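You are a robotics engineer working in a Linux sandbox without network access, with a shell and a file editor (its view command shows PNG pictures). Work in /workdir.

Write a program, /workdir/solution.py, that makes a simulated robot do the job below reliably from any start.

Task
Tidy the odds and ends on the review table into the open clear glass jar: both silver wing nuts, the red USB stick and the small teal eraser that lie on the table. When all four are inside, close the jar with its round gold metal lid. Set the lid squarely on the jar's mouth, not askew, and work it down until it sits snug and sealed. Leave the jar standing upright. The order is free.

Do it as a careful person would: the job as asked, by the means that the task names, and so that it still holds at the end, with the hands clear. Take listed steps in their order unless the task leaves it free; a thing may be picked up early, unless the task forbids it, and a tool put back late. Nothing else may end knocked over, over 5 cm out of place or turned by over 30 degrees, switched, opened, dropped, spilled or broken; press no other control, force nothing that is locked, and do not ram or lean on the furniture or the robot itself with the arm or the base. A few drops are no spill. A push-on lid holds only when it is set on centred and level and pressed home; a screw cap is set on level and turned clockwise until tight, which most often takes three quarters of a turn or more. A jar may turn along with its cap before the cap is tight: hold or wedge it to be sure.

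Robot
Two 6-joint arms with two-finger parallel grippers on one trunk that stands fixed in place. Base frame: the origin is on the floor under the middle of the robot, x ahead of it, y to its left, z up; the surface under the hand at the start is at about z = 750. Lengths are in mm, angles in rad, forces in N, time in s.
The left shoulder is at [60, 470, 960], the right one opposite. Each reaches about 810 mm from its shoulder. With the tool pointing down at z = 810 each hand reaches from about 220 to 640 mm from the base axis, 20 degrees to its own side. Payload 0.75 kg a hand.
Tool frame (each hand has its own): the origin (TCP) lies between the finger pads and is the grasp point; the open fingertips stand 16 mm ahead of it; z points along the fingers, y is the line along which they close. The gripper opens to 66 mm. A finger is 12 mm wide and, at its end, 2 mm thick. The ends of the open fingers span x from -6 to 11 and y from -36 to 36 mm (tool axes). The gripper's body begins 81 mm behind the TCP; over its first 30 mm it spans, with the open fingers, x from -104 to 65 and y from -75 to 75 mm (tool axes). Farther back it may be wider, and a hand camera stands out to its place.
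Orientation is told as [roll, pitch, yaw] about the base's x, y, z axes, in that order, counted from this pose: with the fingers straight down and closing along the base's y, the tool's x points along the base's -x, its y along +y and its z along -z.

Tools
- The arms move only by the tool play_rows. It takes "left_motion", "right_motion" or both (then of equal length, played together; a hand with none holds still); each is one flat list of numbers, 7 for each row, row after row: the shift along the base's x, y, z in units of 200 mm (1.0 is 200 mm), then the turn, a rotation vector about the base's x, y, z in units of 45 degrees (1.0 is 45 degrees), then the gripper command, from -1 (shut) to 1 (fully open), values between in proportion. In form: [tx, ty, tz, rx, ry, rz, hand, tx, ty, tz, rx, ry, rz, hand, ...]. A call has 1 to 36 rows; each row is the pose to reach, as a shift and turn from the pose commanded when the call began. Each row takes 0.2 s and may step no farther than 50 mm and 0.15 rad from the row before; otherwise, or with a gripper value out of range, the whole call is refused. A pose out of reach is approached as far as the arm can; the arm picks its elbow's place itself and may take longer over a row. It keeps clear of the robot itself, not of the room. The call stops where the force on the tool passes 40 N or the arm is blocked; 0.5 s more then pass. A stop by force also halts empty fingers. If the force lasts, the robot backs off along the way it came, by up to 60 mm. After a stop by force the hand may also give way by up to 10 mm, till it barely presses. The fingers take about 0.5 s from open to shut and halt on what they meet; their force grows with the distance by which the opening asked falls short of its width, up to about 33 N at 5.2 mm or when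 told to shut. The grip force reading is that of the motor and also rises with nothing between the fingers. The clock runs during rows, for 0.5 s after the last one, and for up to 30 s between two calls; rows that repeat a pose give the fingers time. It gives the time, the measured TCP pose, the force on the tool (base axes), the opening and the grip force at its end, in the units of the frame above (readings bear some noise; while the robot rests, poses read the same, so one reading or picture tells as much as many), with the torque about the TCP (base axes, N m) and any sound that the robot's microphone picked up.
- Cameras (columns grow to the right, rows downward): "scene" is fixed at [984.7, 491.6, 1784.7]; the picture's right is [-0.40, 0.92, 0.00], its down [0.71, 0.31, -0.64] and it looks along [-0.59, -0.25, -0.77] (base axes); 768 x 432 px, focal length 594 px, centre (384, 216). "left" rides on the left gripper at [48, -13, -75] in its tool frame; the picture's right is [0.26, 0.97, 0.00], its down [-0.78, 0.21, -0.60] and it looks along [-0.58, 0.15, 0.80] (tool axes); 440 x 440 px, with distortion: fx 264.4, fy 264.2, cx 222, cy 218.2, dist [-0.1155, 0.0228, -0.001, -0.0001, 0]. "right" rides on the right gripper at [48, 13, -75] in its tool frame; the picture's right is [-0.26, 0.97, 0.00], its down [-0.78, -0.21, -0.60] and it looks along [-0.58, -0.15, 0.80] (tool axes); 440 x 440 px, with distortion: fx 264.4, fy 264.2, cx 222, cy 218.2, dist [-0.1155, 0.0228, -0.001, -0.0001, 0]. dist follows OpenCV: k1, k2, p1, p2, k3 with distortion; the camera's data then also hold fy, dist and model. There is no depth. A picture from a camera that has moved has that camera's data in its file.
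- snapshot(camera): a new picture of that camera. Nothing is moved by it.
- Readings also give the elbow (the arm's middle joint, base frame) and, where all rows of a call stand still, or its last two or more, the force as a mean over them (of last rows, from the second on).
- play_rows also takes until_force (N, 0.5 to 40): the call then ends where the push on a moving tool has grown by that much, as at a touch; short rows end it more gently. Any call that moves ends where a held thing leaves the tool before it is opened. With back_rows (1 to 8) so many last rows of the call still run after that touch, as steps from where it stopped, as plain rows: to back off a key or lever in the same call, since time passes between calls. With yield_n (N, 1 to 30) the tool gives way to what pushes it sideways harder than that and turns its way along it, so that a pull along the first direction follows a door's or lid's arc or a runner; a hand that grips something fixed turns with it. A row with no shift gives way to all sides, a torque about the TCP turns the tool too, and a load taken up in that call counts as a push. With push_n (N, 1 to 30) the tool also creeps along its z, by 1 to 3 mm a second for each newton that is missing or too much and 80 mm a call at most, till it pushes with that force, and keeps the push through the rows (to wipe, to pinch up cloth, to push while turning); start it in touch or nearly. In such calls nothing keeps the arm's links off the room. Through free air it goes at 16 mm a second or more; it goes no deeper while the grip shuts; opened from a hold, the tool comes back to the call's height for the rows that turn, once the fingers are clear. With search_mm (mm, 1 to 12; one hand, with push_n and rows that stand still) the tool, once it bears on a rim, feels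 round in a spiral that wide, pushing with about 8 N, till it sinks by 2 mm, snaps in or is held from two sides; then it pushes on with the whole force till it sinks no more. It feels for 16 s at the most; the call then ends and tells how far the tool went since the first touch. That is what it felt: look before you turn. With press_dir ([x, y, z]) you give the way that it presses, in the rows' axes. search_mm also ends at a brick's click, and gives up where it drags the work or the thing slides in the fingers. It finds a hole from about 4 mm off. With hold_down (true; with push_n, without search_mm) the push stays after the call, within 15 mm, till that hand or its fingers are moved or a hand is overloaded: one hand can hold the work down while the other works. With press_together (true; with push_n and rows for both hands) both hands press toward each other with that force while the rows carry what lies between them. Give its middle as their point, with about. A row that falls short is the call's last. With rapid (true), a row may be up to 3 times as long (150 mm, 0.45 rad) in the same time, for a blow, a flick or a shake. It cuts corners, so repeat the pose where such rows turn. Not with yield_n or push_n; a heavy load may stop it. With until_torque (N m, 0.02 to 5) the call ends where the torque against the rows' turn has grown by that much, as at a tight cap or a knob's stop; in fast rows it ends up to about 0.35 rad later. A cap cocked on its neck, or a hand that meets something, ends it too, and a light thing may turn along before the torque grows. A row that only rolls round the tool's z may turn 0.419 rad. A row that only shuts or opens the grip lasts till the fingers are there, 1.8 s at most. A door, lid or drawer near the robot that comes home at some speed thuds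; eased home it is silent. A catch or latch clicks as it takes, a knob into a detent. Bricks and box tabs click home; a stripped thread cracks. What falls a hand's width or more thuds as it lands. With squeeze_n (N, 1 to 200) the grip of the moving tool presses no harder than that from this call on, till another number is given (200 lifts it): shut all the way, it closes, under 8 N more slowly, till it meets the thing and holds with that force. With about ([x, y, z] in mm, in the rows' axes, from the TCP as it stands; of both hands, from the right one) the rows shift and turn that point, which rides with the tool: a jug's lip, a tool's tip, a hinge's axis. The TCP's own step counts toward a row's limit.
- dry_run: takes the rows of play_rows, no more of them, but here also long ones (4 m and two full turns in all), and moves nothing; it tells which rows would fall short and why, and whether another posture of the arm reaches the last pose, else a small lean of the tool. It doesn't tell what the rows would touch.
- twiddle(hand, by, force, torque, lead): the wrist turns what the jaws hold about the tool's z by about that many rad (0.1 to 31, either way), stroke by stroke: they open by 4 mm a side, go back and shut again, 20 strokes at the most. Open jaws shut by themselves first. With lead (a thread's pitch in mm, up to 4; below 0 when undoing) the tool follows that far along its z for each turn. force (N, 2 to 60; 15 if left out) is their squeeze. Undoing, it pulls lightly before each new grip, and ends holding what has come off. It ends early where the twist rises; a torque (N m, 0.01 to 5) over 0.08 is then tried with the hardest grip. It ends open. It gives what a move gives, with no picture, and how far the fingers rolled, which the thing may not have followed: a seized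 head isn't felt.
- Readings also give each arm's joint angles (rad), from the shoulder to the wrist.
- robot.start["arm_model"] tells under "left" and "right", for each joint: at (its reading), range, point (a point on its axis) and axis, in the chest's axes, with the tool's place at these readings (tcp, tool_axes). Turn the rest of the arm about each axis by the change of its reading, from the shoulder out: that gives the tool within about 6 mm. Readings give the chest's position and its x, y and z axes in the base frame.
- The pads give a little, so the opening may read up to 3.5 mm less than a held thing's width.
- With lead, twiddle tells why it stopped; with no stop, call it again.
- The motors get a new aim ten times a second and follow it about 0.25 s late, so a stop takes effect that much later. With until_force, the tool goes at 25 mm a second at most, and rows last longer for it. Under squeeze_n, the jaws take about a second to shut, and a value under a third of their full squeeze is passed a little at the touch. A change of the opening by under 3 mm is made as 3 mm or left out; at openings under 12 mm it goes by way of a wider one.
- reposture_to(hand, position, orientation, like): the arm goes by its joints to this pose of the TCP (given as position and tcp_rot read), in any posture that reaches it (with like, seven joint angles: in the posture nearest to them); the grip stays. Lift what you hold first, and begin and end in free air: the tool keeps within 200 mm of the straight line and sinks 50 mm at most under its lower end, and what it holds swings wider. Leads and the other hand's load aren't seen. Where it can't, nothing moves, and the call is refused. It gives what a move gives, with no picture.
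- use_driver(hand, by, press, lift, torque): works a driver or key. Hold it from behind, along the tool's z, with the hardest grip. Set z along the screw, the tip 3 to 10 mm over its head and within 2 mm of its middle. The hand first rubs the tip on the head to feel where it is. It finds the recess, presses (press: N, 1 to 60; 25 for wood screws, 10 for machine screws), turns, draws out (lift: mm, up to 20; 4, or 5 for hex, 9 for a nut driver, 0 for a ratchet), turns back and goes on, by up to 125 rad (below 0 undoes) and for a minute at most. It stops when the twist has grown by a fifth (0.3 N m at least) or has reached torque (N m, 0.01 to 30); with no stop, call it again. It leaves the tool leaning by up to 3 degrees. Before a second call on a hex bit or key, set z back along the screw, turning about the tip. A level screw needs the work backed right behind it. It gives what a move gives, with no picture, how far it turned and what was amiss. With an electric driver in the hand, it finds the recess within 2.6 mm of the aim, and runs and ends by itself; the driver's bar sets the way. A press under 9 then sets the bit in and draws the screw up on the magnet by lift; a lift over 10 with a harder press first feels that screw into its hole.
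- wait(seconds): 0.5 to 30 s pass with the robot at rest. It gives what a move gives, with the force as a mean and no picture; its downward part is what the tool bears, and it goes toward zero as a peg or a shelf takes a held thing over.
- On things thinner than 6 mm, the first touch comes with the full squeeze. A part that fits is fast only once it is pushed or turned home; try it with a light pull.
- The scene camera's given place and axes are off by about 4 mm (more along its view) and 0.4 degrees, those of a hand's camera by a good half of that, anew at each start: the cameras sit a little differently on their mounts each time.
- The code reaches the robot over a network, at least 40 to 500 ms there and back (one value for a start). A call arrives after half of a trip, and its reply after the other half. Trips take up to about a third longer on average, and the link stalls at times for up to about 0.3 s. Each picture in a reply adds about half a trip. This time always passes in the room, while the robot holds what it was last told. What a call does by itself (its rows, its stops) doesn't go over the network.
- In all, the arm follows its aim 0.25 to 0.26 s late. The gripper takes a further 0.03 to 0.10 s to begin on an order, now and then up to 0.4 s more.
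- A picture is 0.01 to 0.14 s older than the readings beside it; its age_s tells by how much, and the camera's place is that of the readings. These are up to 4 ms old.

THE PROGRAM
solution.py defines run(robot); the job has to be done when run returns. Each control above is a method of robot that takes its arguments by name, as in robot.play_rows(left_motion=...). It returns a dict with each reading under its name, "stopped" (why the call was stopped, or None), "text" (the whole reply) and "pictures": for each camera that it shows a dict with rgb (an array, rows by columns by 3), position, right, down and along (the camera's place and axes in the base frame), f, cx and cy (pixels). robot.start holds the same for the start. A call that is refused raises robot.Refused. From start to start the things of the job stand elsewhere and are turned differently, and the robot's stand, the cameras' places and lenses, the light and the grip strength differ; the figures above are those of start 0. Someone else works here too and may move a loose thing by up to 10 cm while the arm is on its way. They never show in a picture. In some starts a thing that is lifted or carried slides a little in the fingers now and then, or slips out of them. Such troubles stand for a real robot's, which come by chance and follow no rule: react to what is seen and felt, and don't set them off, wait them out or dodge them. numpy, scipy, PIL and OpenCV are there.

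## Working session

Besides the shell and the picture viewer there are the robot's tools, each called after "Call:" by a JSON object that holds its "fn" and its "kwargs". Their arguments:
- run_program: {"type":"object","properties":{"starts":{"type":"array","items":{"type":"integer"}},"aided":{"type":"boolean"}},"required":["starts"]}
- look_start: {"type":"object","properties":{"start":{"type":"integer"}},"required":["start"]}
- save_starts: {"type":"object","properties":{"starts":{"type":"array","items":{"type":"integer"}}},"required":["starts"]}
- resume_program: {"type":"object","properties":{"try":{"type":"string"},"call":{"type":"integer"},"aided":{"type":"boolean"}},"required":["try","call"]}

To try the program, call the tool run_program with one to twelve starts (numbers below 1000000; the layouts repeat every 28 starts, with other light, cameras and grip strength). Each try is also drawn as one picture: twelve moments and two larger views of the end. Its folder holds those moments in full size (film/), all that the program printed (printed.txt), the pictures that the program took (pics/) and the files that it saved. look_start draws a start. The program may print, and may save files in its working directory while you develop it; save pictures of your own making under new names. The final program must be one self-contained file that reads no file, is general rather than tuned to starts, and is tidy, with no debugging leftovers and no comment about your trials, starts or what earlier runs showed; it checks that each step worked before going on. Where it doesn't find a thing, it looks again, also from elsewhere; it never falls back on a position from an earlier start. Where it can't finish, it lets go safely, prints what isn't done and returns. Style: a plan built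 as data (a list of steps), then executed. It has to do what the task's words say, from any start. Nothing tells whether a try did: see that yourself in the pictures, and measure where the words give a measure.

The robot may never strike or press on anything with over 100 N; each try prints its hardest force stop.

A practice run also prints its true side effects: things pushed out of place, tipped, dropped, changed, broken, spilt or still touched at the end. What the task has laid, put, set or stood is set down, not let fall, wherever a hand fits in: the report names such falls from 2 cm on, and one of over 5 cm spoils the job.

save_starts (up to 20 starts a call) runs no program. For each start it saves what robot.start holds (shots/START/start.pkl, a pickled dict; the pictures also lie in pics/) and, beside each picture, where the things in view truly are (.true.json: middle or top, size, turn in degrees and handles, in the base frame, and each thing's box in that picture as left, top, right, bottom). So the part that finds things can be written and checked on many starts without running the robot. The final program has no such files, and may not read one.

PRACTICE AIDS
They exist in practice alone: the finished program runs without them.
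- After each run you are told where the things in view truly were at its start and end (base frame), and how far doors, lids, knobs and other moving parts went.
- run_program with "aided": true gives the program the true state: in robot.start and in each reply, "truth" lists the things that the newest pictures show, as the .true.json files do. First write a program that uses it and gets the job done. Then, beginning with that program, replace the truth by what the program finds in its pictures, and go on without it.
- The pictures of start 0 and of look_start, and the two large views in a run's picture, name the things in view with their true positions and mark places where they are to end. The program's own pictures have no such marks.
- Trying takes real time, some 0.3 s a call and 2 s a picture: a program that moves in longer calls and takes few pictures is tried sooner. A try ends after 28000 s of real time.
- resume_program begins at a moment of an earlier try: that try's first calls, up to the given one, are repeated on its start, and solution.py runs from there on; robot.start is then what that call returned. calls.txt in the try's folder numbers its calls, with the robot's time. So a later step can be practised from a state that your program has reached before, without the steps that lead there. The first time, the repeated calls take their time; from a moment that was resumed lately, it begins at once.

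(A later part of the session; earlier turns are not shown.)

View /workdir/pics/lids.png

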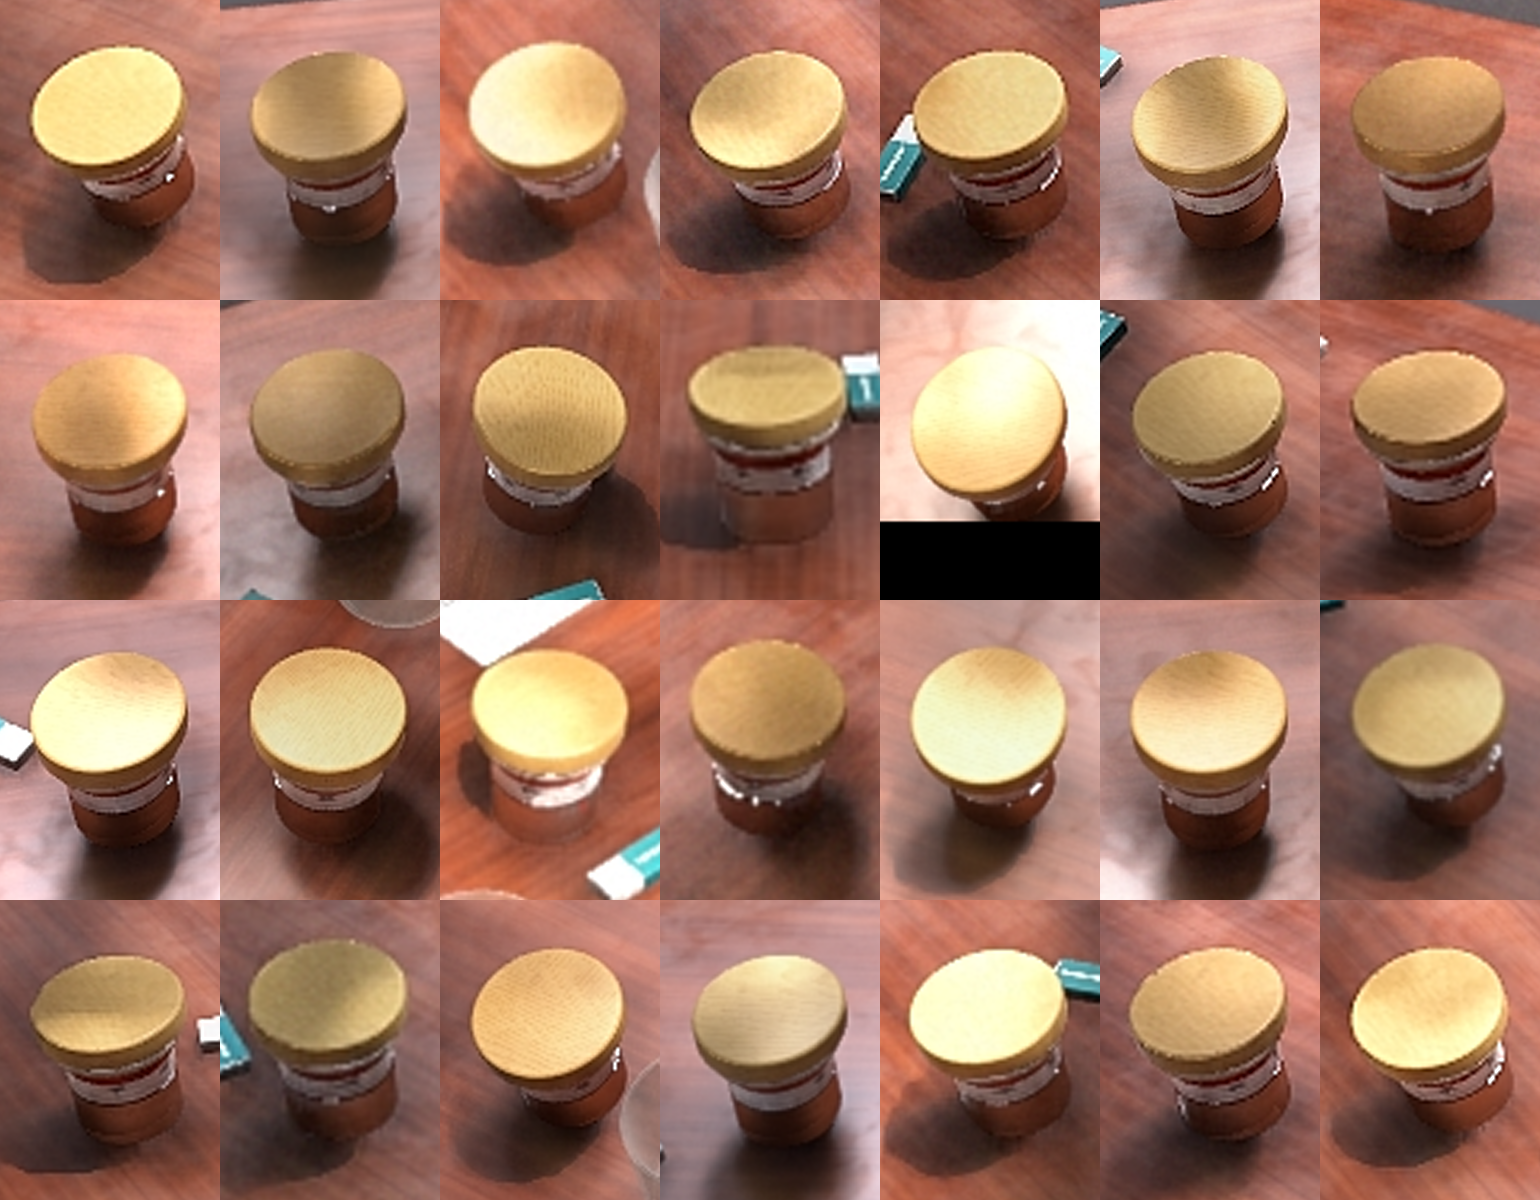

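```bash
mkdir -p /workdir/dev; cd /workdir/dev; cat > base.py <<'EOF'
import numpy as np, cv2, pickle, time
from scipy.spatial.transform import Rotation as Rot
np.set_printoptions(precision=2, suppress=True, linewidth=160)
R0 = np.diag([-1., 1., -1.])
def rpy(r, p, y): return Rot.from_euler('xyz', [r, p, y]).as_matrix() @ R0
def deg(r,p,y): return rpy(*np.radians([r,p,y]))
class Bot:
    def __init__(s, robot):
        s.r = robot; s.last = robot.start; s.grip = {h: 1.0 if robot.start[h+'_width']>60 else -1.0 for h in ('left','right')}; s.log=[]
    def pose(s, h): return np.array(s.last[h+'_position'], float), rpy(*s.last[h+'_tcp_rot'])
    def take(s, rep, tag=''):
        s.last = rep; s.log.append((tag, rep)); return rep
    def rel(s, moves, step=35., rstep=0.12, hold=0, grip=None, tag='', **kw):
        n = 1
        for h, (d, w) in moves.items():
            n = max(n, int(np.ceil(np.linalg.norm(d)/step)), int(np.ceil(np.linalg.norm(w)/rstep)))
        a = {}
        for h, (d, w) in moves.items():
            if grip is not None: s.grip[h] = grip
            rows = []
            for i in range(1, n+1+hold):
                t = min(i/n, 1)
                rows += [*(np.array(d)*t/200), *(np.array(w)*t/(np.pi/4)), s.grip[h]]
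            a[h+'_motion'] = [float(x) for x in rows]
        return s.take(s.r.play_rows(**a, **kw), tag)
    def goto(s, h, p, R, it=1, **kw):
        for _ in range(it):
            p0, R1 = s.pose(h)
            rep = s.rel({h: (np.array(p)-p0, Rot.from_matrix(R @ R1.T).as_rotvec())}, **kw)
            s.show(h, p, R)
        return rep
    def show(s, h, p=None, R=None):
        q, Q = s.pose(h); l = s.last
        e = '' if p is None else f' err {q-p} {np.degrees(Rot.from_matrix(Q@R.T).as_rotvec())}'
        print(f"t={l['time']} {h} {q} {np.degrees(l[h+'_tcp_rot'])}{e} F{l[h+'_force']} w={l[h+'_width']} gf={l[h+'_finger_force']} stop={l['stopped']} pics={list(l.get('pictures',{}))}")
    def snap(s, cam, tag=''):
        rep = s.r.snapshot(camera=cam); s.log.append((tag, rep)); return rep
    def save(s):
        pickle.dump(s.log, open('log.pkl', 'wb'))
def truth(rep, name): return [t for t in (rep['truth']['things'] if isinstance(rep['truth'], dict) else rep['truth']) if t['name'] == name]
EOF
cat > e1.py <<'EOF'
def run(robot):
    b = Bot(robot)
    print(robot.start['truth'])
    lid = np.array(truth(robot.start,'lid')[0]['centre']); jar=np.array(truth(robot.start,'glass storage jar')[0]['centre'])
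    r=b.goto('right', [lid[0]-130, lid[1], 920], deg(0,-20,0), it=2)
    print(r['text']); print(r.keys())
    r=b.snap('right'); print(r['text'], r.keys())
    b.goto('right', [lid[0]-100, lid[1], 830], deg(0,-50,0), it=1)
    b.goto('right', [lid[0]-70, lid[1], 795], deg(0,-50,0), it=3)
    b.snap('right')
    b.goto('right', [lid[0]-130, lid[1], 900], deg(0,-30,0), it=1)
    b.goto('left', [jar[0]-20, jar[1]+200, 950], deg(0,0,-60), it=1)
    b.goto('left', [jar[0]-30, jar[1]+60, 860], deg(0,-30,-60), it=2)
    b.snap('left')
    b.goto('left', [jar[0], jar[1], 900], deg(0,15,-60), it=2)
    b.snap('left')
    b.snap('scene')
    b.save()
EOF
cat base.py e1.py > ../solution.py
```

```text
(no output)
```

Call:
{"fn": "run_program", "kwargs": {"starts": [0], "aided": true}}

```text
start 0: the program ran to its end; ended at 24 s after 17 calls; force stops 0; side effects: none; picture: runs/003_start0/film.png
truly, at the start (base frame, mm): wing nut middle [597.0, 141.0, 760.0], turned -36.0 degrees; glass storage jar middle [457.0, 31.0, 797.0], turned 167.0 degrees; wing nut middle [350.0, 55.0, 760.0], turned 138.0 degrees; usb stick middle [414.0, 349.0, 754.0], turned 152.0 degrees; eraser middle [495.0, -413.0, 756.0], turned -5.0 degrees; lid middle [520.0, -170.0, 825.0], turned -90.0 degrees; dial middle [520.0, -170.0, 798.0], turned to 0.0 degrees (shut 0.0, open 355.0); kitchen timer middle [520.0, -170.0, 767.0], turned -90.0 degrees
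truly, at the end (base frame, mm): wing nut middle [597.0, 141.0, 760.0], turned -36.0 degrees; glass storage jar middle [457.0, 31.0, 797.0], turned 167.0 degrees; wing nut middle [350.0, 55.0, 760.0], turned 138.0 degrees; usb stick middle [414.0, 349.0, 754.0], turned 152.0 degrees; eraser middle [495.0, -413.0, 756.0], turned -5.0 degrees; lid middle [520.0, -170.0, 825.0], turned -90.0 degrees; dial middle [520.0, -170.0, 798.0], turned to 0.0 degrees (shut 0.0, open 355.0); kitchen timer middle [520.0, -170.0, 767.0], turned -90.0 degrees; digital calliper middle [674.0, 49.0, 754.0], turned -90.0 degrees; calliper slider middle [683.0, 106.0, 757.0], slid to 12.0 (shut 0.0, open 145.0); tare button middle [694.0, 204.0, 768.0], slid to -0.0 (shut 0.0, open 2.0); padlock middle [690.0, -150.0, 757.0], turned -70.0 degrees; index card middle [675.0, -280.0, 751.0], turned -87.0 degrees; pocket torch middle [800.0, 40.0, 765.0], turned -72.0 degrees; torch button middle [805.0, 25.0, 778.0], slid to -0.0 (shut 0.0, open 2.0); digital scale middle [750.0, 250.0, 760.0], turned -90.0 degrees
truly, parts that move: dial turns from 0 (shut) to 355 (open) degrees: 0 at the start, 0 to 0 on the way, 0 at the end; calliper slider slides from 0 (shut) to 145 (open) mm: 12 at the start, 12 to 12 on the way, 12 at the end; ink pad lid turns from 0 (shut) to 150 (open) degrees: -0 at the start, -0 to -0 on the way, -0 at the end; tare button slides from 0 (shut) to 2 (open) mm: -0 at the start, -0 to -0 on the way, -0 at the end; torch button slides from 0 (shut) to 2 (open) mm: -0 at the start, -0 to -0 on the way, -0 at the end
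656, -0.002, 1.477, -0.761]
left_elbow: [113.1, 520.0, 1257.0]
right_position: [389.6, -172.7, 916.9]
right_tcp_rot: [-0.005, -0.349, 0.0]
right_force: [-5.7, -7.9, -0.7]
right_wrist_torque: [0.26, -0.1, 0.07]
right_width: 66.0
right_finger_force: 0.1
right_joint angles: [0.852, 0.236, 0.0, 1.794, -0.337, 0.908, 1.033]
right_elbow: [144.1, -373.9, 1237.7]
right joints allow a turn about the tool's z of: [1.92, -4.014]
chest position: [0.1, -0.1, 960.1]
chest axes: [[1.0, 0.0, 0.0], [0.0, 1.0, 0.0], [0.0, 0.0, 1.0]]
dict_keys(['stopped', 'text', 'time', 'left_position', 'left_tcp_rot', 'left_force', 'left_wrist_torque', 'left_width', 'left_finger_force', 'left_joint angles', 'left_elbow', 'right_position', 'right_tcp_rot', 'right_force', 'right_wrist_torque', 'right_width', 'right_finger_force', 'right_joint angles', 'right_elbow', "right joints allow a turn about the tool's z of", 'chest position', 'chest axes', 'truth', 'pictures'])
taken dict_keys(['stopped', 'text', 'taken', 'truth', 'pictures'])
t=5.7 right [ 423.9 -166.8  832.8] [  0.69 -49.9   -0.4 ] err [3.9 3.2 2.8] [0.44 0.09 0.13] F[2.4, 1.1, 4.1] w=66.0 gf=0.2 stop=None pics=[]
t=7.0 right [ 445.1 -173.3  792.5] [ -0.97 -49.9    0.8 ] err [-4.9 -3.3 -2.5] [-0.63  0.09  0.06] F[-8.6, -9.4, 6.8] w=66.0 gf=0.1 stop=None pics=[]
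t=8.1 right [ 449.4 -169.8  794.1] [ -0.69 -50.08   0.69] err [-0.6  0.2 -0.9] [-0.44 -0.08  0.16] F[-8.9, -10.4, 6.0] w=66.0 gf=0.0 stop=None pics=[]
t=9.2 right [ 450.7 -169.4  794.2] [  0.29 -50.02  -0.11] err [ 0.7  0.6 -0.8] [ 0.18 -0.02  0.1 ] F[-4.8, -3.0, 4.3] w=66.0 gf=0.1 stop=None pics=[]
t=11.6 right [ 391.4 -172.4  887. ] [ -1.78 -29.11   0.29] err [  1.4  -2.4 -13. ] [-1.55  0.89 -0.59] F[-0.7, -1.3, -9.1] w=66.0 gf=0.2 stop=None pics=[]
t=15.5 left [434.  233.7 952.4] [  0.17  -0.17 -59.59] err [-3.   2.7  2.4] [-0.06 -0.24  0.41] F[-12.9, 8.4, -3.5] w=66.0 gf=0.1 stop=None pics=[]
t=17.6 left [430.8  91.9 861.5] [  0.63 -29.91 -60.22] err [3.8 0.9 1.5] [ 0.35 -0.43  0.1 ] F[0.7, -0.5, 5.7] w=66.0 gf=0.0 stop=None pics=[]
t=18.9 left [426.5  90.3 858.6] [  0.11 -30.02 -60.28] err [-0.5 -0.7 -1.4] [ 0.03 -0.1  -0.22] F[3.2, -2.2, 5.7] w=66.0 gf=0.0 stop=None pics=[]
t=21.6 left [449.7  44.  888.6] [ -0.4   3.9 -60.1] err [ -7.3  13.  -11.4] [-9.82 -5.2  -0.04] F[-11.7, 14.2, -0.1] w=66.0 gf=0.1 stop=None pics=[]
t=22.8 left [449.1  44.6 886.5] [ -0.4    4.47 -59.99] err [ -7.9  13.6 -13.5] [-9.32 -4.92  0.08] F[-9.5, 11.4, -0.1] w=66.0 gf=0.1 stop=None pics=[]
```

```bash
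cd /workdir; ls -R runs | head -50; head -c 3500 runs/003_start0/printed.txt; cat runs/003_start0/calls.txt | cut -c1-200
```

```text
runs:
003_start0

runs/003_start0:
calls.txt
film
film.png
log.pkl
pics
printed.txt
solution.py

runs/003_start0/film:
00_0s.png
01_6s.png
02_6s.png
03_12s.png
04_12s.png
05_18s.png
06_18s.png
07_23s.png
08_23s.png
09_24s.png
10_24s.png
11_24s.png

runs/003_start0/pics:
000_left.json
000_left.png
000_right.json
000_right.png
000_scene.json
000_scene.png
003_right.json
003_right.png
009_right.json
009_right.png
016_left.json
016_left.png
020_left.json
020_left.png
021_scene.json
021_scene.png
[{'name': 'wing nut', 'centre': [597.0, 141.0, 760.0], 'size': [38.0, 12.0, 19.0], 'yaw': -36.0, 'tilt': 0, 'foot_top_z': [750.0, 769.0]}, {'name': 'glass storage jar', 'centre': [457.0, 31.0, 797.0], 'size': [85.0, 85.0, 94.0], 'yaw': 167.0, 'tilt': 0, 'foot_top_z': [750.0, 844.0]}, {'name': 'wing nut', 'centre': [350.0, 55.0, 760.0], 'size': [38.0, 12.0, 19.0], 'yaw': 138.0, 'tilt': 0, 'foot_top_z': [750.0, 769.0]}, {'name': 'usb stick', 'centre': [414.0, 349.0, 754.0], 'size': [58.0, 18.0, 9.0], 'yaw': 152.0, 'tilt': 0, 'foot_top_z': [750.0, 759.0]}, {'name': 'eraser', 'centre': [495.0, -413.0, 756.0], 'size': [62.0, 22.0, 12.0], 'yaw': -5.0, 'tilt': 0, 'foot_top_z': [750.0, 762.0]}, {'name': 'lid', 'centre': [520.0, -170.0, 825.0], 'size': [85.0, 85.0, 25.0], 'yaw': -90.0, 'tilt': 0, 'foot_top_z': [812.0, 837.0]}, {'name': 'dial', 'centre': [520.0, -170.0, 798.0], 'moves': 'turns', 'axis': [0.0, 0.0, -1.0], 'pivot': [520.0, -170.0, 789.0], 'now': 0.0, 'shut_open': [0.0, 355.0]}, {'name': 'kitchen timer', 'centre': [520.0, -170.0, 767.0], 'size': [62.0, 62.0, 34.0], 'yaw': -90.0, 'tilt': 0, 'foot_top_z': [750.0, 784.0]}]
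t=1.9 right [ 388.2 -170.8  926.1] [  0.8  -20.23   0.06] err [-1.8 -0.8  6.1] [ 0.75 -0.23  0.33] F[1.2, 1.6, 5.3] w=66.0 gf=0.1 stop=None pics=[]
t=3.0 right [ 389.6 -172.7  916.9] [ -0.29 -20.     0.  ] err [-0.4 -2.7 -3.1] [-0.27  0.   -0.1 ] F[-5.7, -7.9, -0.7] w=66.0 gf=0.1 stop=None pics=[]
time: 3.0
left_position: [323.0, 720.4, 1018.0]
left_tcp_rot: [-0.026, 0.028, 0.0]
left_force: [0.3, 0.2, 0.6]
left_wrist_torque: [-0.21, 0.11, -0.03]
left_width: 66.0
left_finger_force: 0.0
left_joint angles: [-0.761, 0.045, 0.0, 1.656, -0.002, 1.477, -0.761]
left_elbow: [113.1, 520.0, 1257.0]
right_position: [389.6, -172.7, 916.9]
right_tcp_rot: [-0.005, -0.349, 0.0]
right_force: [-5.7, -7.9, -0.7]
right_wrist_torque: [0.26, -0.1, 0.07]
right_width: 66.0
right_finger_force: 0.1
right_joint angles: [0.852, 0.236, 0.0, 1.794, -0.337, 0.908, 1.033]
right_elbow: [144.1, -373.9, 1237.7]
right joints allow a turn about the tool's z of: [1.92, -4.014]
chest position: [0.1, -0.1, 960.1]
chest axes: [[1.0, 0.0, 0.0], [0.0, 1.0, 0.0], [0.0, 0.0, 1.0]]
dict_keys(['stopped', 'text', 'time', 'left_position', 'left_tcp_rot', 'left_force', 'left_wrist_torque', 'left_width', 'left_finger_force', 'left_joint angles', 'left_elbow', 'right_position', 'right_tcp_rot', 'right_force', 'right_wrist_torque', 'right_width', 'right_finger_force', 'right_joint angles', 'right_elbow', "right joints allow a turn about the tool's z of", 'chest position', 'chest axes', 'truth', 'pictures'])
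taken dict_keys(['stopped', 'text', 'taken', 'truth', 'pictures'])
t=5.7 right [ 423.9 -166.8  832.8] [  0.69 -49.9   -0.4 ] err [3.9 3.2 2.8] [0.44 0.09 0.13] F[2.4, 1.1, 4.1] w=66.0 gf=0.2 stop=None pics=[]
t=7.0 right [ 445.1 -173.3  792.5] [ -0.97 -49.9    0.8 ] err [-4.9 -3.3 -2.5] [-0.63  0.09  0.06] F[-8.6, -9.4, 6.8] w=66.0 gf=0.1 stop=None pics=[]
t=8.1 right [ 449.4 -169.8  794.1] [ -0.69 -50.08   0.69] err [-0.6  0.2 -0.9] [-0.44 -0.08  0.16] F[-8.9, -10.4, 6.0] w=66.0 gf=0.0 stop=None pics=[]
t=9.2 right [ 450.7 -169.4  794.2] [  0.29 -50.02  -0.11] err [ 0.7  0.6 -0.8] [ 0.18 -0.02  0.1 ] F[-4.8, -3.0, 4.3] w=66.0 gf=0.1 stop=None pics=[]
t=11.6 right [ 391.4 -172.4  887. ] [ -1.78 -29.11   0.29] err [  1.4  -2.4 -13. ] [-1.55  0.89 -0.59] F[-0.7, -1.3, -9.1] w=66.0 gf=0.2 stop=None pics=[]
t=15.5 left [434.  233.7 952.4] [  0.17  -0.17 -59.59] err [-3.1 1.9 s play_rows
2 3.0 s play_rows
3 3.4 s snapshot
4 5.7 s play_rows
5 7.0 s play_rows
6 8.1 s play_rows
7 9.2 s play_rows
8 9.7 s snapshot
9 11.6 s play_rows
10 15.5 s play_rows
11 17.6 s play_rows
12 18.9 s play_rows
13 19.3 s snapshot
14 21.6 s play_rows
15 22.8 s play_rows
16 23.2 s snapshot
17 23.8 s snapshot
```

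View /workdir/runs/003_start0/film.png

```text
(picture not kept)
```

```bash
cd /workdir; cat > dev/mont.py <<'EOF'
import sys,cv2,numpy as np
# usage: mont.py out cols scale rot files...
out,cols,sc,rot=sys.argv[1],int(sys.argv[2]),float(sys.argv[3]),int(sys.argv[4])
ims=[]
for f in sys.argv[5:]:
    im=cv2.imread(f)
    if rot and im.shape[0]==440: im=im[::-1,::-1].copy()
    im=cv2.resize(im,None,fx=sc,fy=sc,interpolation=cv2.INTER_CUBIC if sc>1 else cv2.INTER_AREA)
    cv2.putText(im,f.split('/')[-1][:-4],(4,14),0,0.5,(0,255,255),1)
    ims.append(im)
H=max(i.shape[0] for i in ims);W=max(i.shape[1] for i in ims)
ims=[cv2.copyMakeBorder(i,0,H-i.shape[0],0,W-i.shape[1],0) for i in ims]
while len(ims)%cols: ims.append(np.zeros_like(ims[0]))
cv2.imwrite(out,np.vstack([np.hstack(ims[i:i+cols]) for i in range(0,len(ims),cols)]))
EOF
python3 dev/mont.py pics/a.png 2 1.7 1 runs/003_start0/pics/{003_right,009_right,016_left,020_left}.png; grep -n "right joints" runs/003_start0/printed.txt | head -2; python3 -c "
import pickle
L=pickle.load(open('runs/003_start0/log.pkl','rb'))
print(L[13][1]['text'])"
```

```text
21:right joints allow a turn about the tool's z of: [1.92, -4.014]
24:dict_keys(['stopped', 'text', 'time', 'left_position', 'left_tcp_rot', 'left_force', 'left_wrist_torque', 'left_width', 'left_finger_force', 'left_joint angles', 'left_elbow', 'right_position', 'right_tcp_rot', 'right_force', 'right_wrist_torque', 'right_width', 'right_finger_force', 'right_joint angles', 'right_elbow', "right joints allow a turn about the tool's z of", 'chest position', 'chest axes', 'truth', 'pictures'])
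time: 21.6
left_position: [449.7, 44.0, 888.6]
left_tcp_rot: [-0.007, 0.068, -1.049]
left_force: [-11.7, 14.2, -0.1]
left_wrist_torque: [-0.3, -0.2, -0.05]
left_width: 66.0
left_finger_force: 0.1
left_joint angles: [0.833, 1.101, 0.0, 0.318, -0.009, 1.791, -0.218]
left_elbow: [258.1, 252.1, 1043.1]
left hand out of reach, approached as far as the arm can: row 6 (row 6: the arm is stretched; short by 8.0 mm and 0.07 rad)
right_position: [391.4, -170.3, 891.1]
right_tcp_rot: [-0.023, -0.508, -0.003]
right_force: [2.9, 3.5, -5.7]
right_wrist_torque: [0.11, -0.09, 0.03]
right_width: 66.0
right_finger_force: 0.0
right_joint angles: [0.915, 0.265, 0.0, 1.902, -0.613, 0.766, 1.326]
right_elbow: [143.0, -362.1, 1234.0]
left joints allow a turn about the tool's z of: [2.793, -3.142]
chest position: [0.1, -0.1, 960.1]
chest axes: [[1.0, 0.0, 0.0], [0.0, 1.0, 0.0], [0.0, 0.0, 1.0]]
```

View /workdir/pics/a.png

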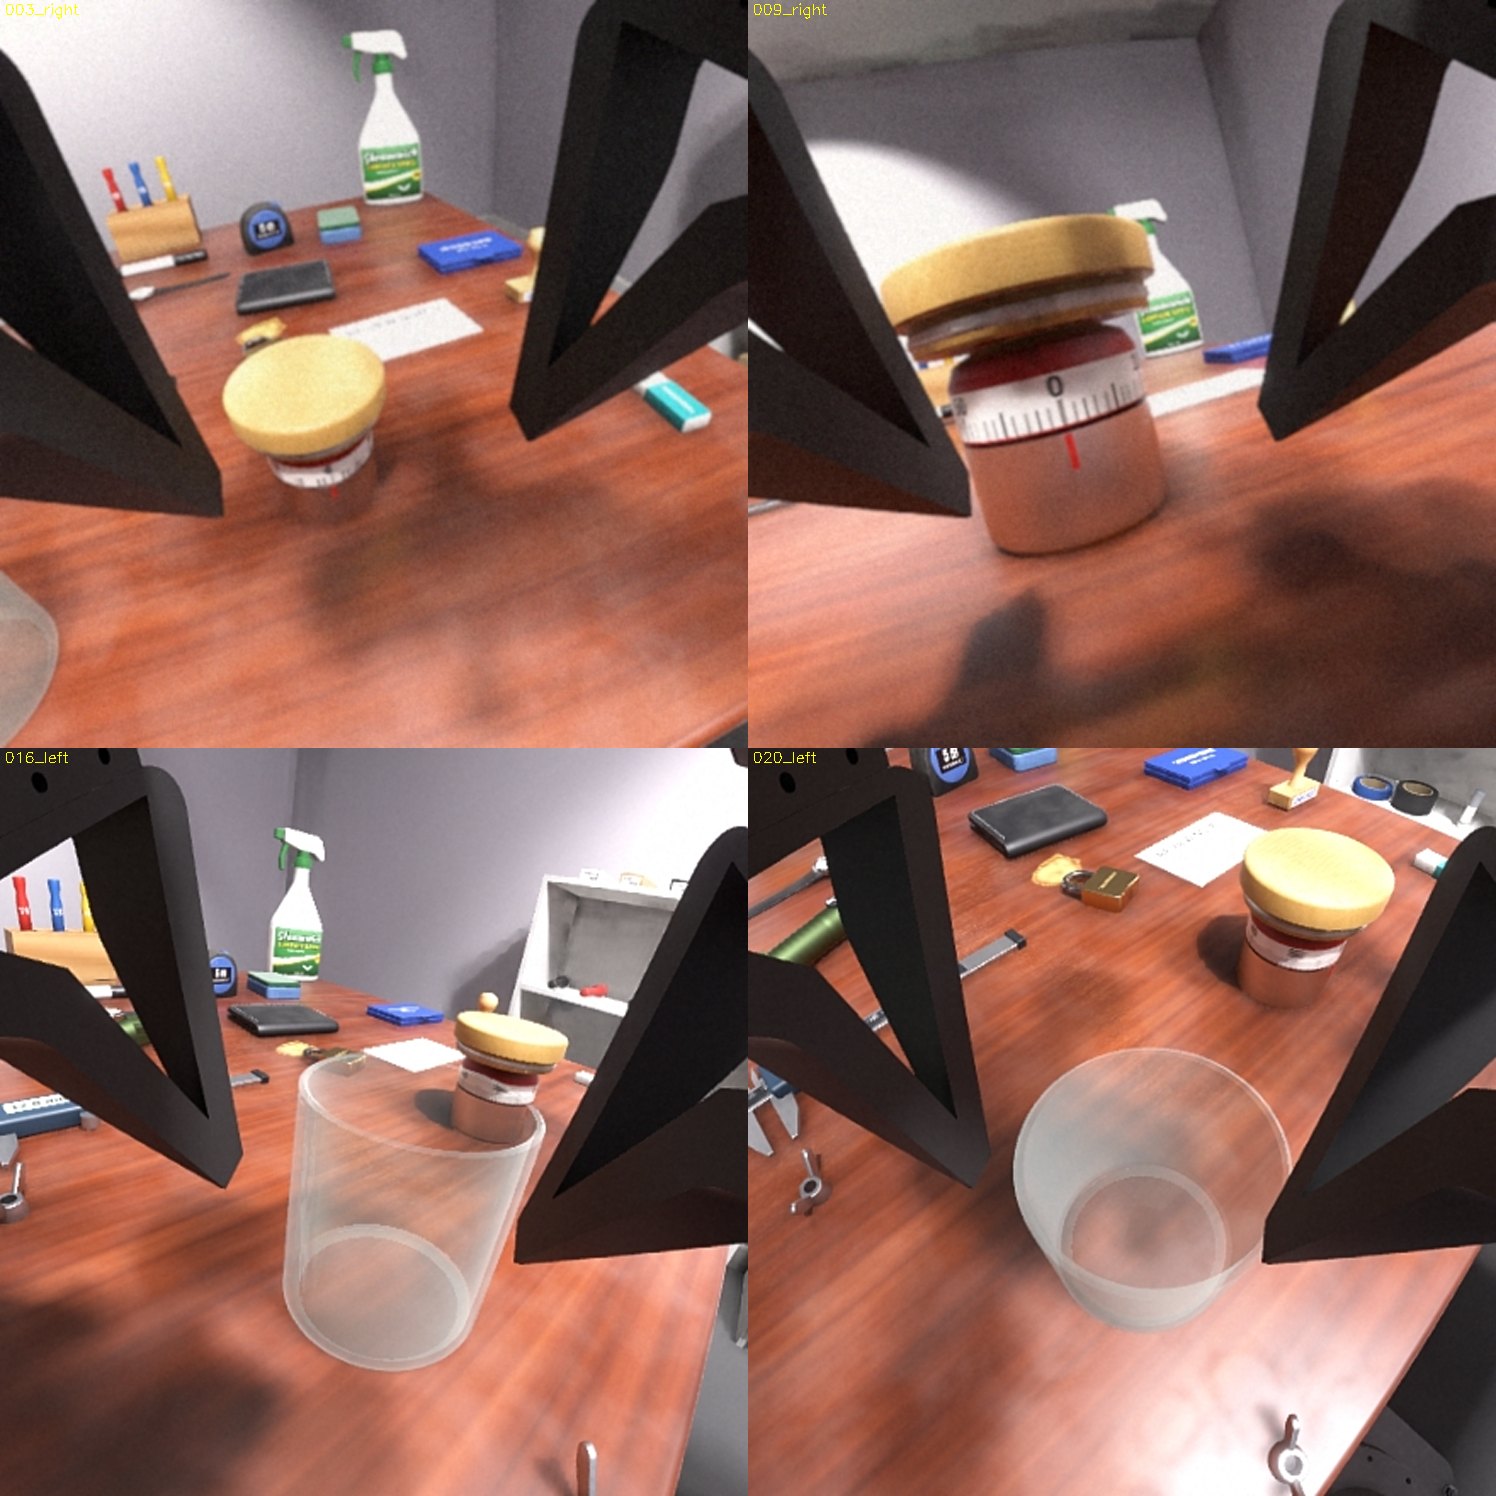

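```bash
cd /workdir/dev; cat > e2.py <<'EOF'
def run(robot):
    b = Bot(robot)
    b.goto('right', [400,-80,900], deg(0,0,0), it=2, grip=-1.0, hold=3)
    b.goto('left', [400, 200, 950], deg(0,-30,-80), it=1)
    b.goto('left', [410, 60, 925], deg(0,-54,-81), it=2)
    b.snap('left')
    b.goto('right', [400,-80,900], deg(0,0,90), it=2, grip=-1.0, hold=3)
    b.snap('left')
    b.goto('right', [400,-80,900], deg(0,0,90), it=1, grip=0.0, hold=4)
    b.snap('left'); b.snap('right')
    b.goto('right', [400,-80,900], deg(0,0,90), it=1, grip=1.0, hold=4)
    b.snap('left')
    b.goto('right', [400,-80,900], deg(0,0,0), it=2, grip=-1.0, hold=4)
    b.snap('right')
    b.snap('scene')
    b.save()
EOF
cat base.py e2.py > ../solution.py
```

```text
(no output)
```

Call:
{"fn": "run_program", "kwargs": {"starts": [5], "aided": true}}

```text
start 5: the program ran to its end; ended at 28 s after 18 calls; force stops 0; side effects: none; picture: runs/004_start5/film.png
truly, at the start (base frame, mm): wing nut middle [581.0, 111.0, 760.0], turned 44.0 degrees; glass storage jar middle [464.0, 13.0, 797.0], turned -142.0 degrees; wing nut middle [367.0, 153.0, 760.0], turned 33.0 degrees; usb stick middle [445.0, 396.0, 754.0], turned 84.0 degrees; eraser middle [381.0, -266.0, 756.0], turned -125.0 degrees; lid middle [520.0, -170.0, 825.0], turned -90.0 degrees; dial middle [520.0, -170.0, 798.0], turned to 0.0 degrees (shut 0.0, open 355.0); kitchen timer middle [520.0, -170.0, 767.0], turned -90.0 degrees; padlock middle [690.0, -150.0, 757.0], turned -70.0 degrees
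truly, at the end (base frame, mm): wing nut middle [581.0, 111.0, 760.0], turned 44.0 degrees; glass storage jar middle [464.0, 13.0, 797.0], turned -142.0 degrees; wing nut middle [367.0, 153.0, 760.0], turned 33.0 degrees; usb stick middle [445.0, 396.0, 754.0], turned 84.0 degrees; eraser middle [381.0, -266.0, 756.0], turned -125.0 degrees; lid middle [520.0, -170.0, 825.0], turned -90.0 degrees; dial middle [520.0, -170.0, 798.0], turned to 0.0 degrees (shut 0.0, open 355.0); kitchen timer middle [520.0, -170.0, 767.0], turned -90.0 degrees; digital calliper middle [674.0, 49.0, 754.0], turned -90.0 degrees; calliper slider middle [683.0, 106.0, 757.0], slid to 12.0 (shut 0.0, open 145.0); padlock middle [690.0, -150.0, 757.0], turned -70.0 degrees; tare button middle [694.0, 204.0, 768.0], slid to -0.0 (shut 0.0, open 2.0); index card middle [675.0, -280.0, 751.0], turned -87.0 degrees; scale power button middle [694.0, 296.0, 768.0], slid to -0.0 (shut 0.0, open 2.0); digital scale middle [750.0, 250.0, 760.0], turned -90.0 degrees
truly, parts that move: dial turns from 0 (shut) to 355 (open) degrees: 0 at the start, 0 to 0 on the way, 0 at the end; calliper slider slides from 0 (shut) to 145 (open) mm: 12 at the start, 12 to 12 on the way, 12 at the end; tare button slides from 0 (shut) to 2 (open) mm: -0 at the start, -0 to -0 on the way, -0 at the end; scale power button slides from 0 (shut) to 2 (open) mm: -0 at the start, -0 to -0 on the way, -0 at the end
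t=2.3 right [396.8 -84.9 902.1] [-0.23  0.17  0.11] err [-3.2 -4.9  2.1] [-0.23  0.17  0.11] F[-14.4, -14.4, -0.8] w=0.0 gf=26.1 stop=None pics=[]
t=3.8 right [401.  -79.3 899.8] [ 0.4  -0.11 -0.23] err [ 1.   0.7 -0.2] [ 0.4  -0.12 -0.23] F[-11.9, -14.2, -0.2] w=0.0 gf=25.7 stop=None pics=[]
t=7.2 left [398.4 199.7 957.2] [ -0.57 -30.25 -80.21] err [-1.6 -0.3  7.2] [-0.33  0.44 -0.5 ] F[1.5, -1.1, 5.9] w=65.9 gf=0.0 stop=None pics=[]
t=8.9 left [406.7  63.8 917.6] [ -1.38 -53.   -80.16] err [-3.3  3.8 -7.4] [ 0.85  0.97 -0.26] F[-12.3, 10.3, 2.6] w=65.9 gf=0.0 stop=None pics=[]
t=9.9 left [411.8  59.  924.7] [ -0.11 -54.37 -81.13] err [ 1.8 -1.  -0.3] [-0.38  0.01 -0.22] F[-12.8, 9.5, 2.2] w=65.9 gf=0.2 stop=None pics=[]
t=14.4 right [400.1 -77.9 899.6] [ 1.32  0.   90.13] err [ 0.1  2.1 -0.4] [-0.    1.32  0.13] F[-1.5, -2.9, 3.3] w=0.0 gf=25.7 stop=None pics=[]
t=16.2 right [400.6 -81.3 891.3] [ 0.8   0.63 90.13] err [ 0.6 -1.3 -8.7] [-0.63  0.8   0.12] F[11.8, 11.8, 2.9] w=0.0 gf=26.0 stop=None pics=[]
t=18.4 right [399.8 -80.8 891.3] [ 0.46  0.69 89.73] err [-0.2 -0.8 -8.7] [-0.69  0.46 -0.28] F[15.7, 17.4, -0.2] w=32.9 gf=0.1 stop=None pics=[]
t=20.9 right [399.2 -81.1 895.5] [ 0.4   0.57 90.01] err [-0.8 -1.1 -4.5] [-0.57  0.4   0.01] F[3.6, 3.9, -8.0] w=65.9 gf=0.1 stop=None pics=[]
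t=25.6 right [399.8 -77.5 922.9] [-2.81 -2.01  0.4 ] err [-0.2  2.5 22.9] [-2.8  -2.01  0.35] F[-14.4, -17.0, -3.1] w=0.0 gf=23.7 stop=None pics=[]
t=27.3 right [399.5 -77.7 902.2] [-0.17 -0.4  -0.29] err [-0.5  2.3  2.2] [-0.17 -0.4  -0.29] F[3.3, 4.7, 4.8] w=0.0 gf=23.6 stop=None pics=[]
```

```bash
cd /workdir; python3 dev/mont.py pics/a.png 3 1.2 1 $(ls runs/004_start5/pics/*_{left,right}.png | grep -v 000_)
```

```text
(no output)
```

View /workdir/pics/a.png

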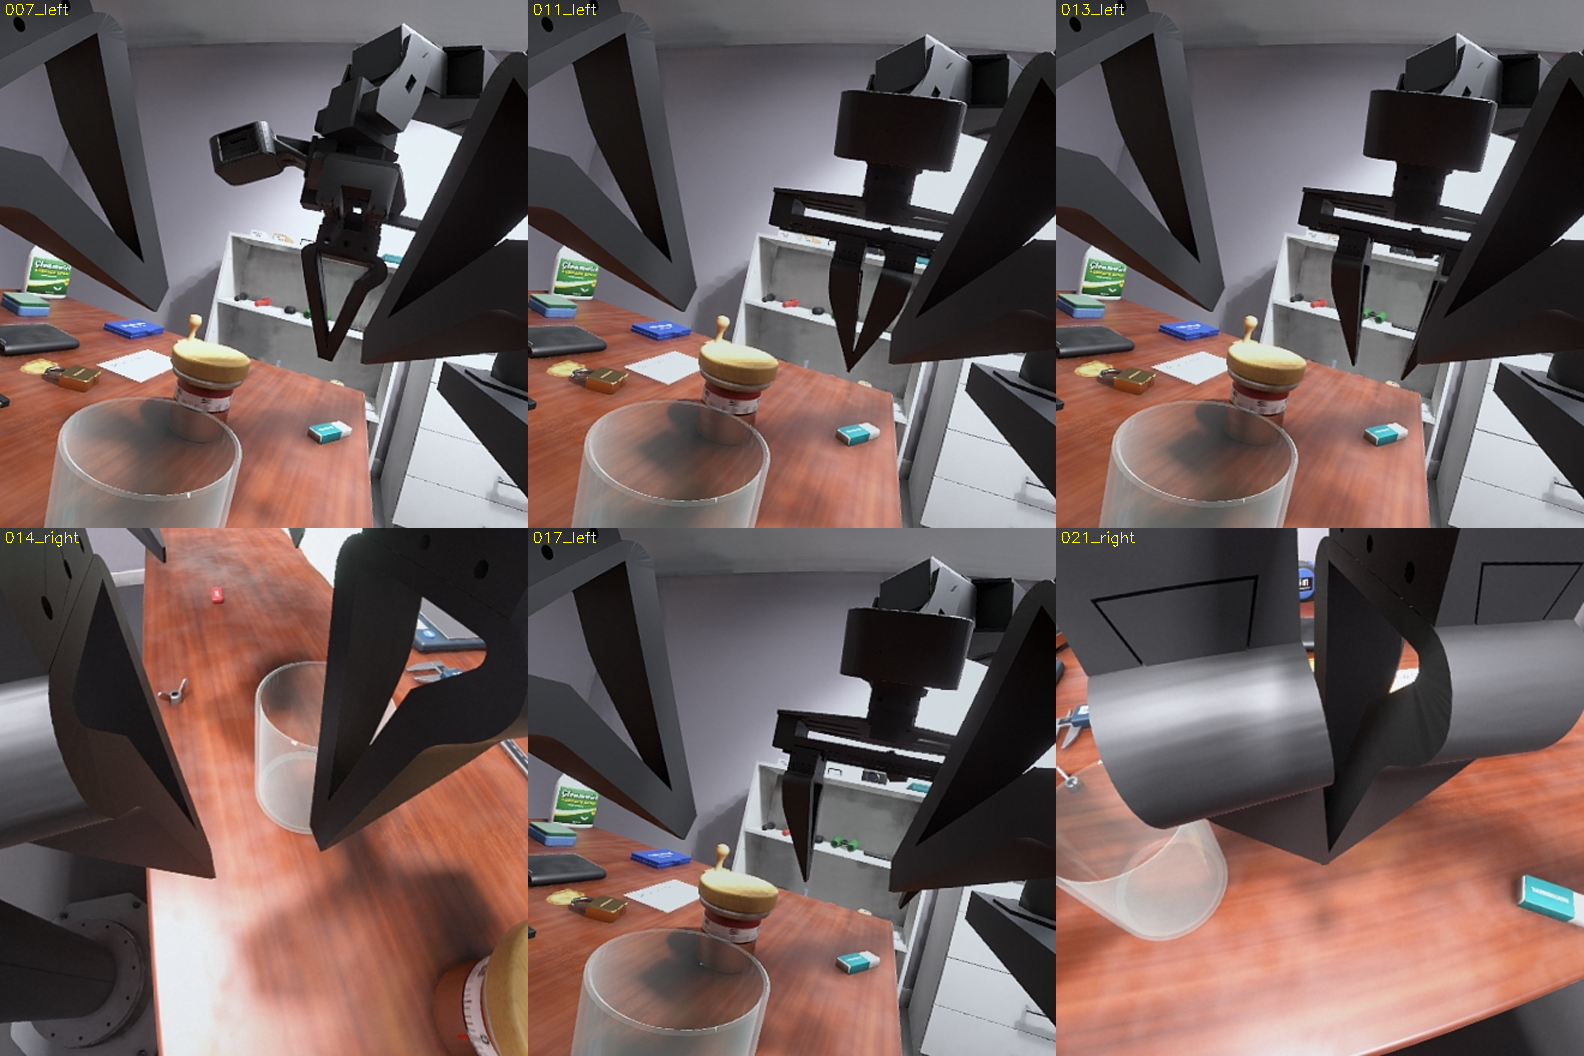

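```bash
cd /workdir; cat > dev/cam.py <<'EOF'
import numpy as np, cv2, pickle, json
from scipy.spatial.transform import Rotation as Rot
np.set_printoptions(precision=2, suppress=True, linewidth=160)
R0 = np.diag([-1., 1., -1.])
def rpy(r, p, y): return Rot.from_euler('xyz', [r, p, y]).as_matrix() @ R0
def proj(pic, P):
    M=np.array([pic['right'],pic['down'],pic['along']]); q=(np.asarray(P,float)-pic['position'])@M.T
    x=q[...,0]/q[...,2]; y=q[...,1]/q[...,2]
    if 'dist' in pic:
        k1,k2,p1,p2,k3=pic['dist']; r=x*x+y*y; g=1+r*(k1+r*(k2+r*k3))
        x,y=x*g+2*p1*x*y+p2*(r+2*x*x), y*g+p1*(r+2*y*y)+2*p2*x*y
    return np.stack([pic['cx']+pic['f']*x,pic['cy']+pic.get('fy',pic['f'])*y],-1)
EOF
cat > dev/a1.py <<'EOF'
from cam import *
L=pickle.load(open('/workdir/runs/004_start5/log.pkl','rb'))
last=None;outs=[]
for tag,r in L:
    if 'time' in r: last=r; continue
    if 'left' not in r['pictures']: continue
    pic=r['pictures']['left']; p=np.array(last['right_position']);R=rpy(*last['right_tcp_rot'])
    a,z=np.meshgrid(np.arange(-110,110,.25),np.arange(-130,40,.25))
    ax=0 if not outs else 1
    P=p+a[...,None]*R[:,ax]+z[...,None]*R[:,2]+(0*R[:,0] if ax else 10*R[:,1])
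    uv=proj(pic,P).astype(np.float32)
    im=cv2.remap(pic['rgb'][...,::-1],uv[...,0],uv[...,1],cv2.INTER_CUBIC)
    im=(255*(im/255.)**0.6).astype(np.uint8)
    for v in range(-110,110,10): cv2.line(im,((v+110)*4,0),((v+110)*4,680),(0,255,0) if v else (0,0,255),1) if v%20==0 else 0
    for v in range(-120,40,20): cv2.line(im,(0,(v+130)*4),(880,(v+130)*4),(0,255,0) if v else (0,0,255),1)
    outs.append(im)
cv2.imwrite('/workdir/pics/a.png',np.hstack([outs[0],outs[2]]))
EOF
cd dev; python3 a1.py
```

```text
(no output)
```

View /workdir/pics/a.png

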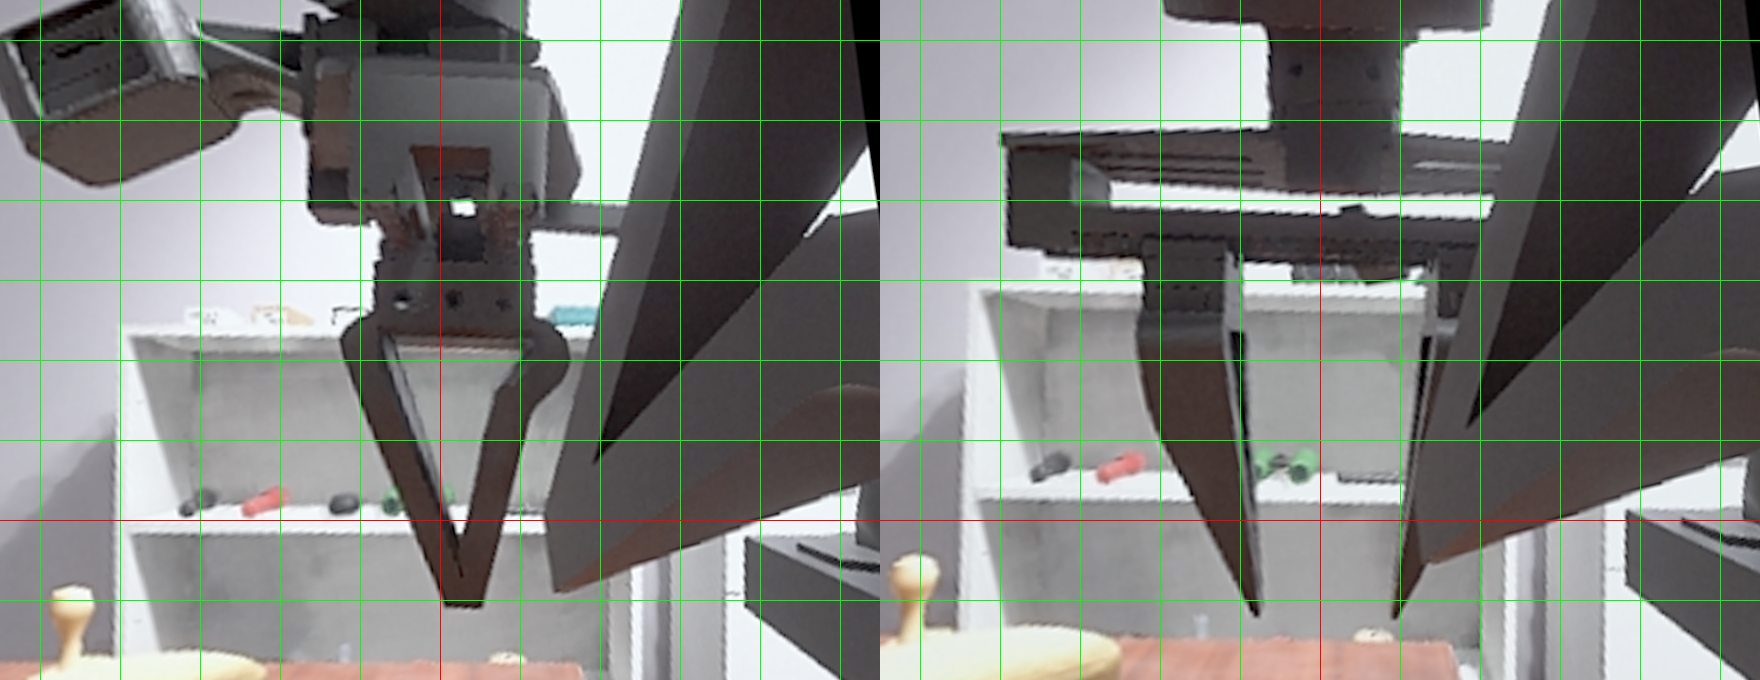

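```bash
cd /workdir; cat > dev/crops.py <<'EOF'
import cv2,numpy as np,json,sys
def crops(name,W,H,mul,n=40):
    out=[]
    for s in range(n):
        d=json.load(open(f'/workdir/shots/{s}/pics/000_scene.true.json'))
        im=cv2.imread(f'/workdir/shots/{s}/pics/000_scene.png')
        for t in [t for t in d['things'] if t['name']==name]:
            b=t['box']; cx=(b[0]+b[2])/2; cy=(b[1]+b[3])/2
            M=np.array([[mul,0,W/2-mul*cx],[0,mul,H/2-mul*cy]])
            o=cv2.warpAffine(im,M,(W,H),flags=cv2.INTER_CUBIC); cv2.putText(o,str(s),(2,12),0,0.4,(0,255,255)); out.append(o)
    return out
def grid(o,c):
    while len(o)%c: o.append(o[0]*0)
    return np.vstack([np.hstack(o[i:i+c]) for i in range(0,len(o),c)])
cv2.imwrite('/workdir/pics/a.png',np.vstack([grid(crops('glass storage jar',160,190,2.2),10),grid(crops('wing nut',100,90,3),16)]))
EOF
python3 dev/crops.py
```

```text
(no output)
```

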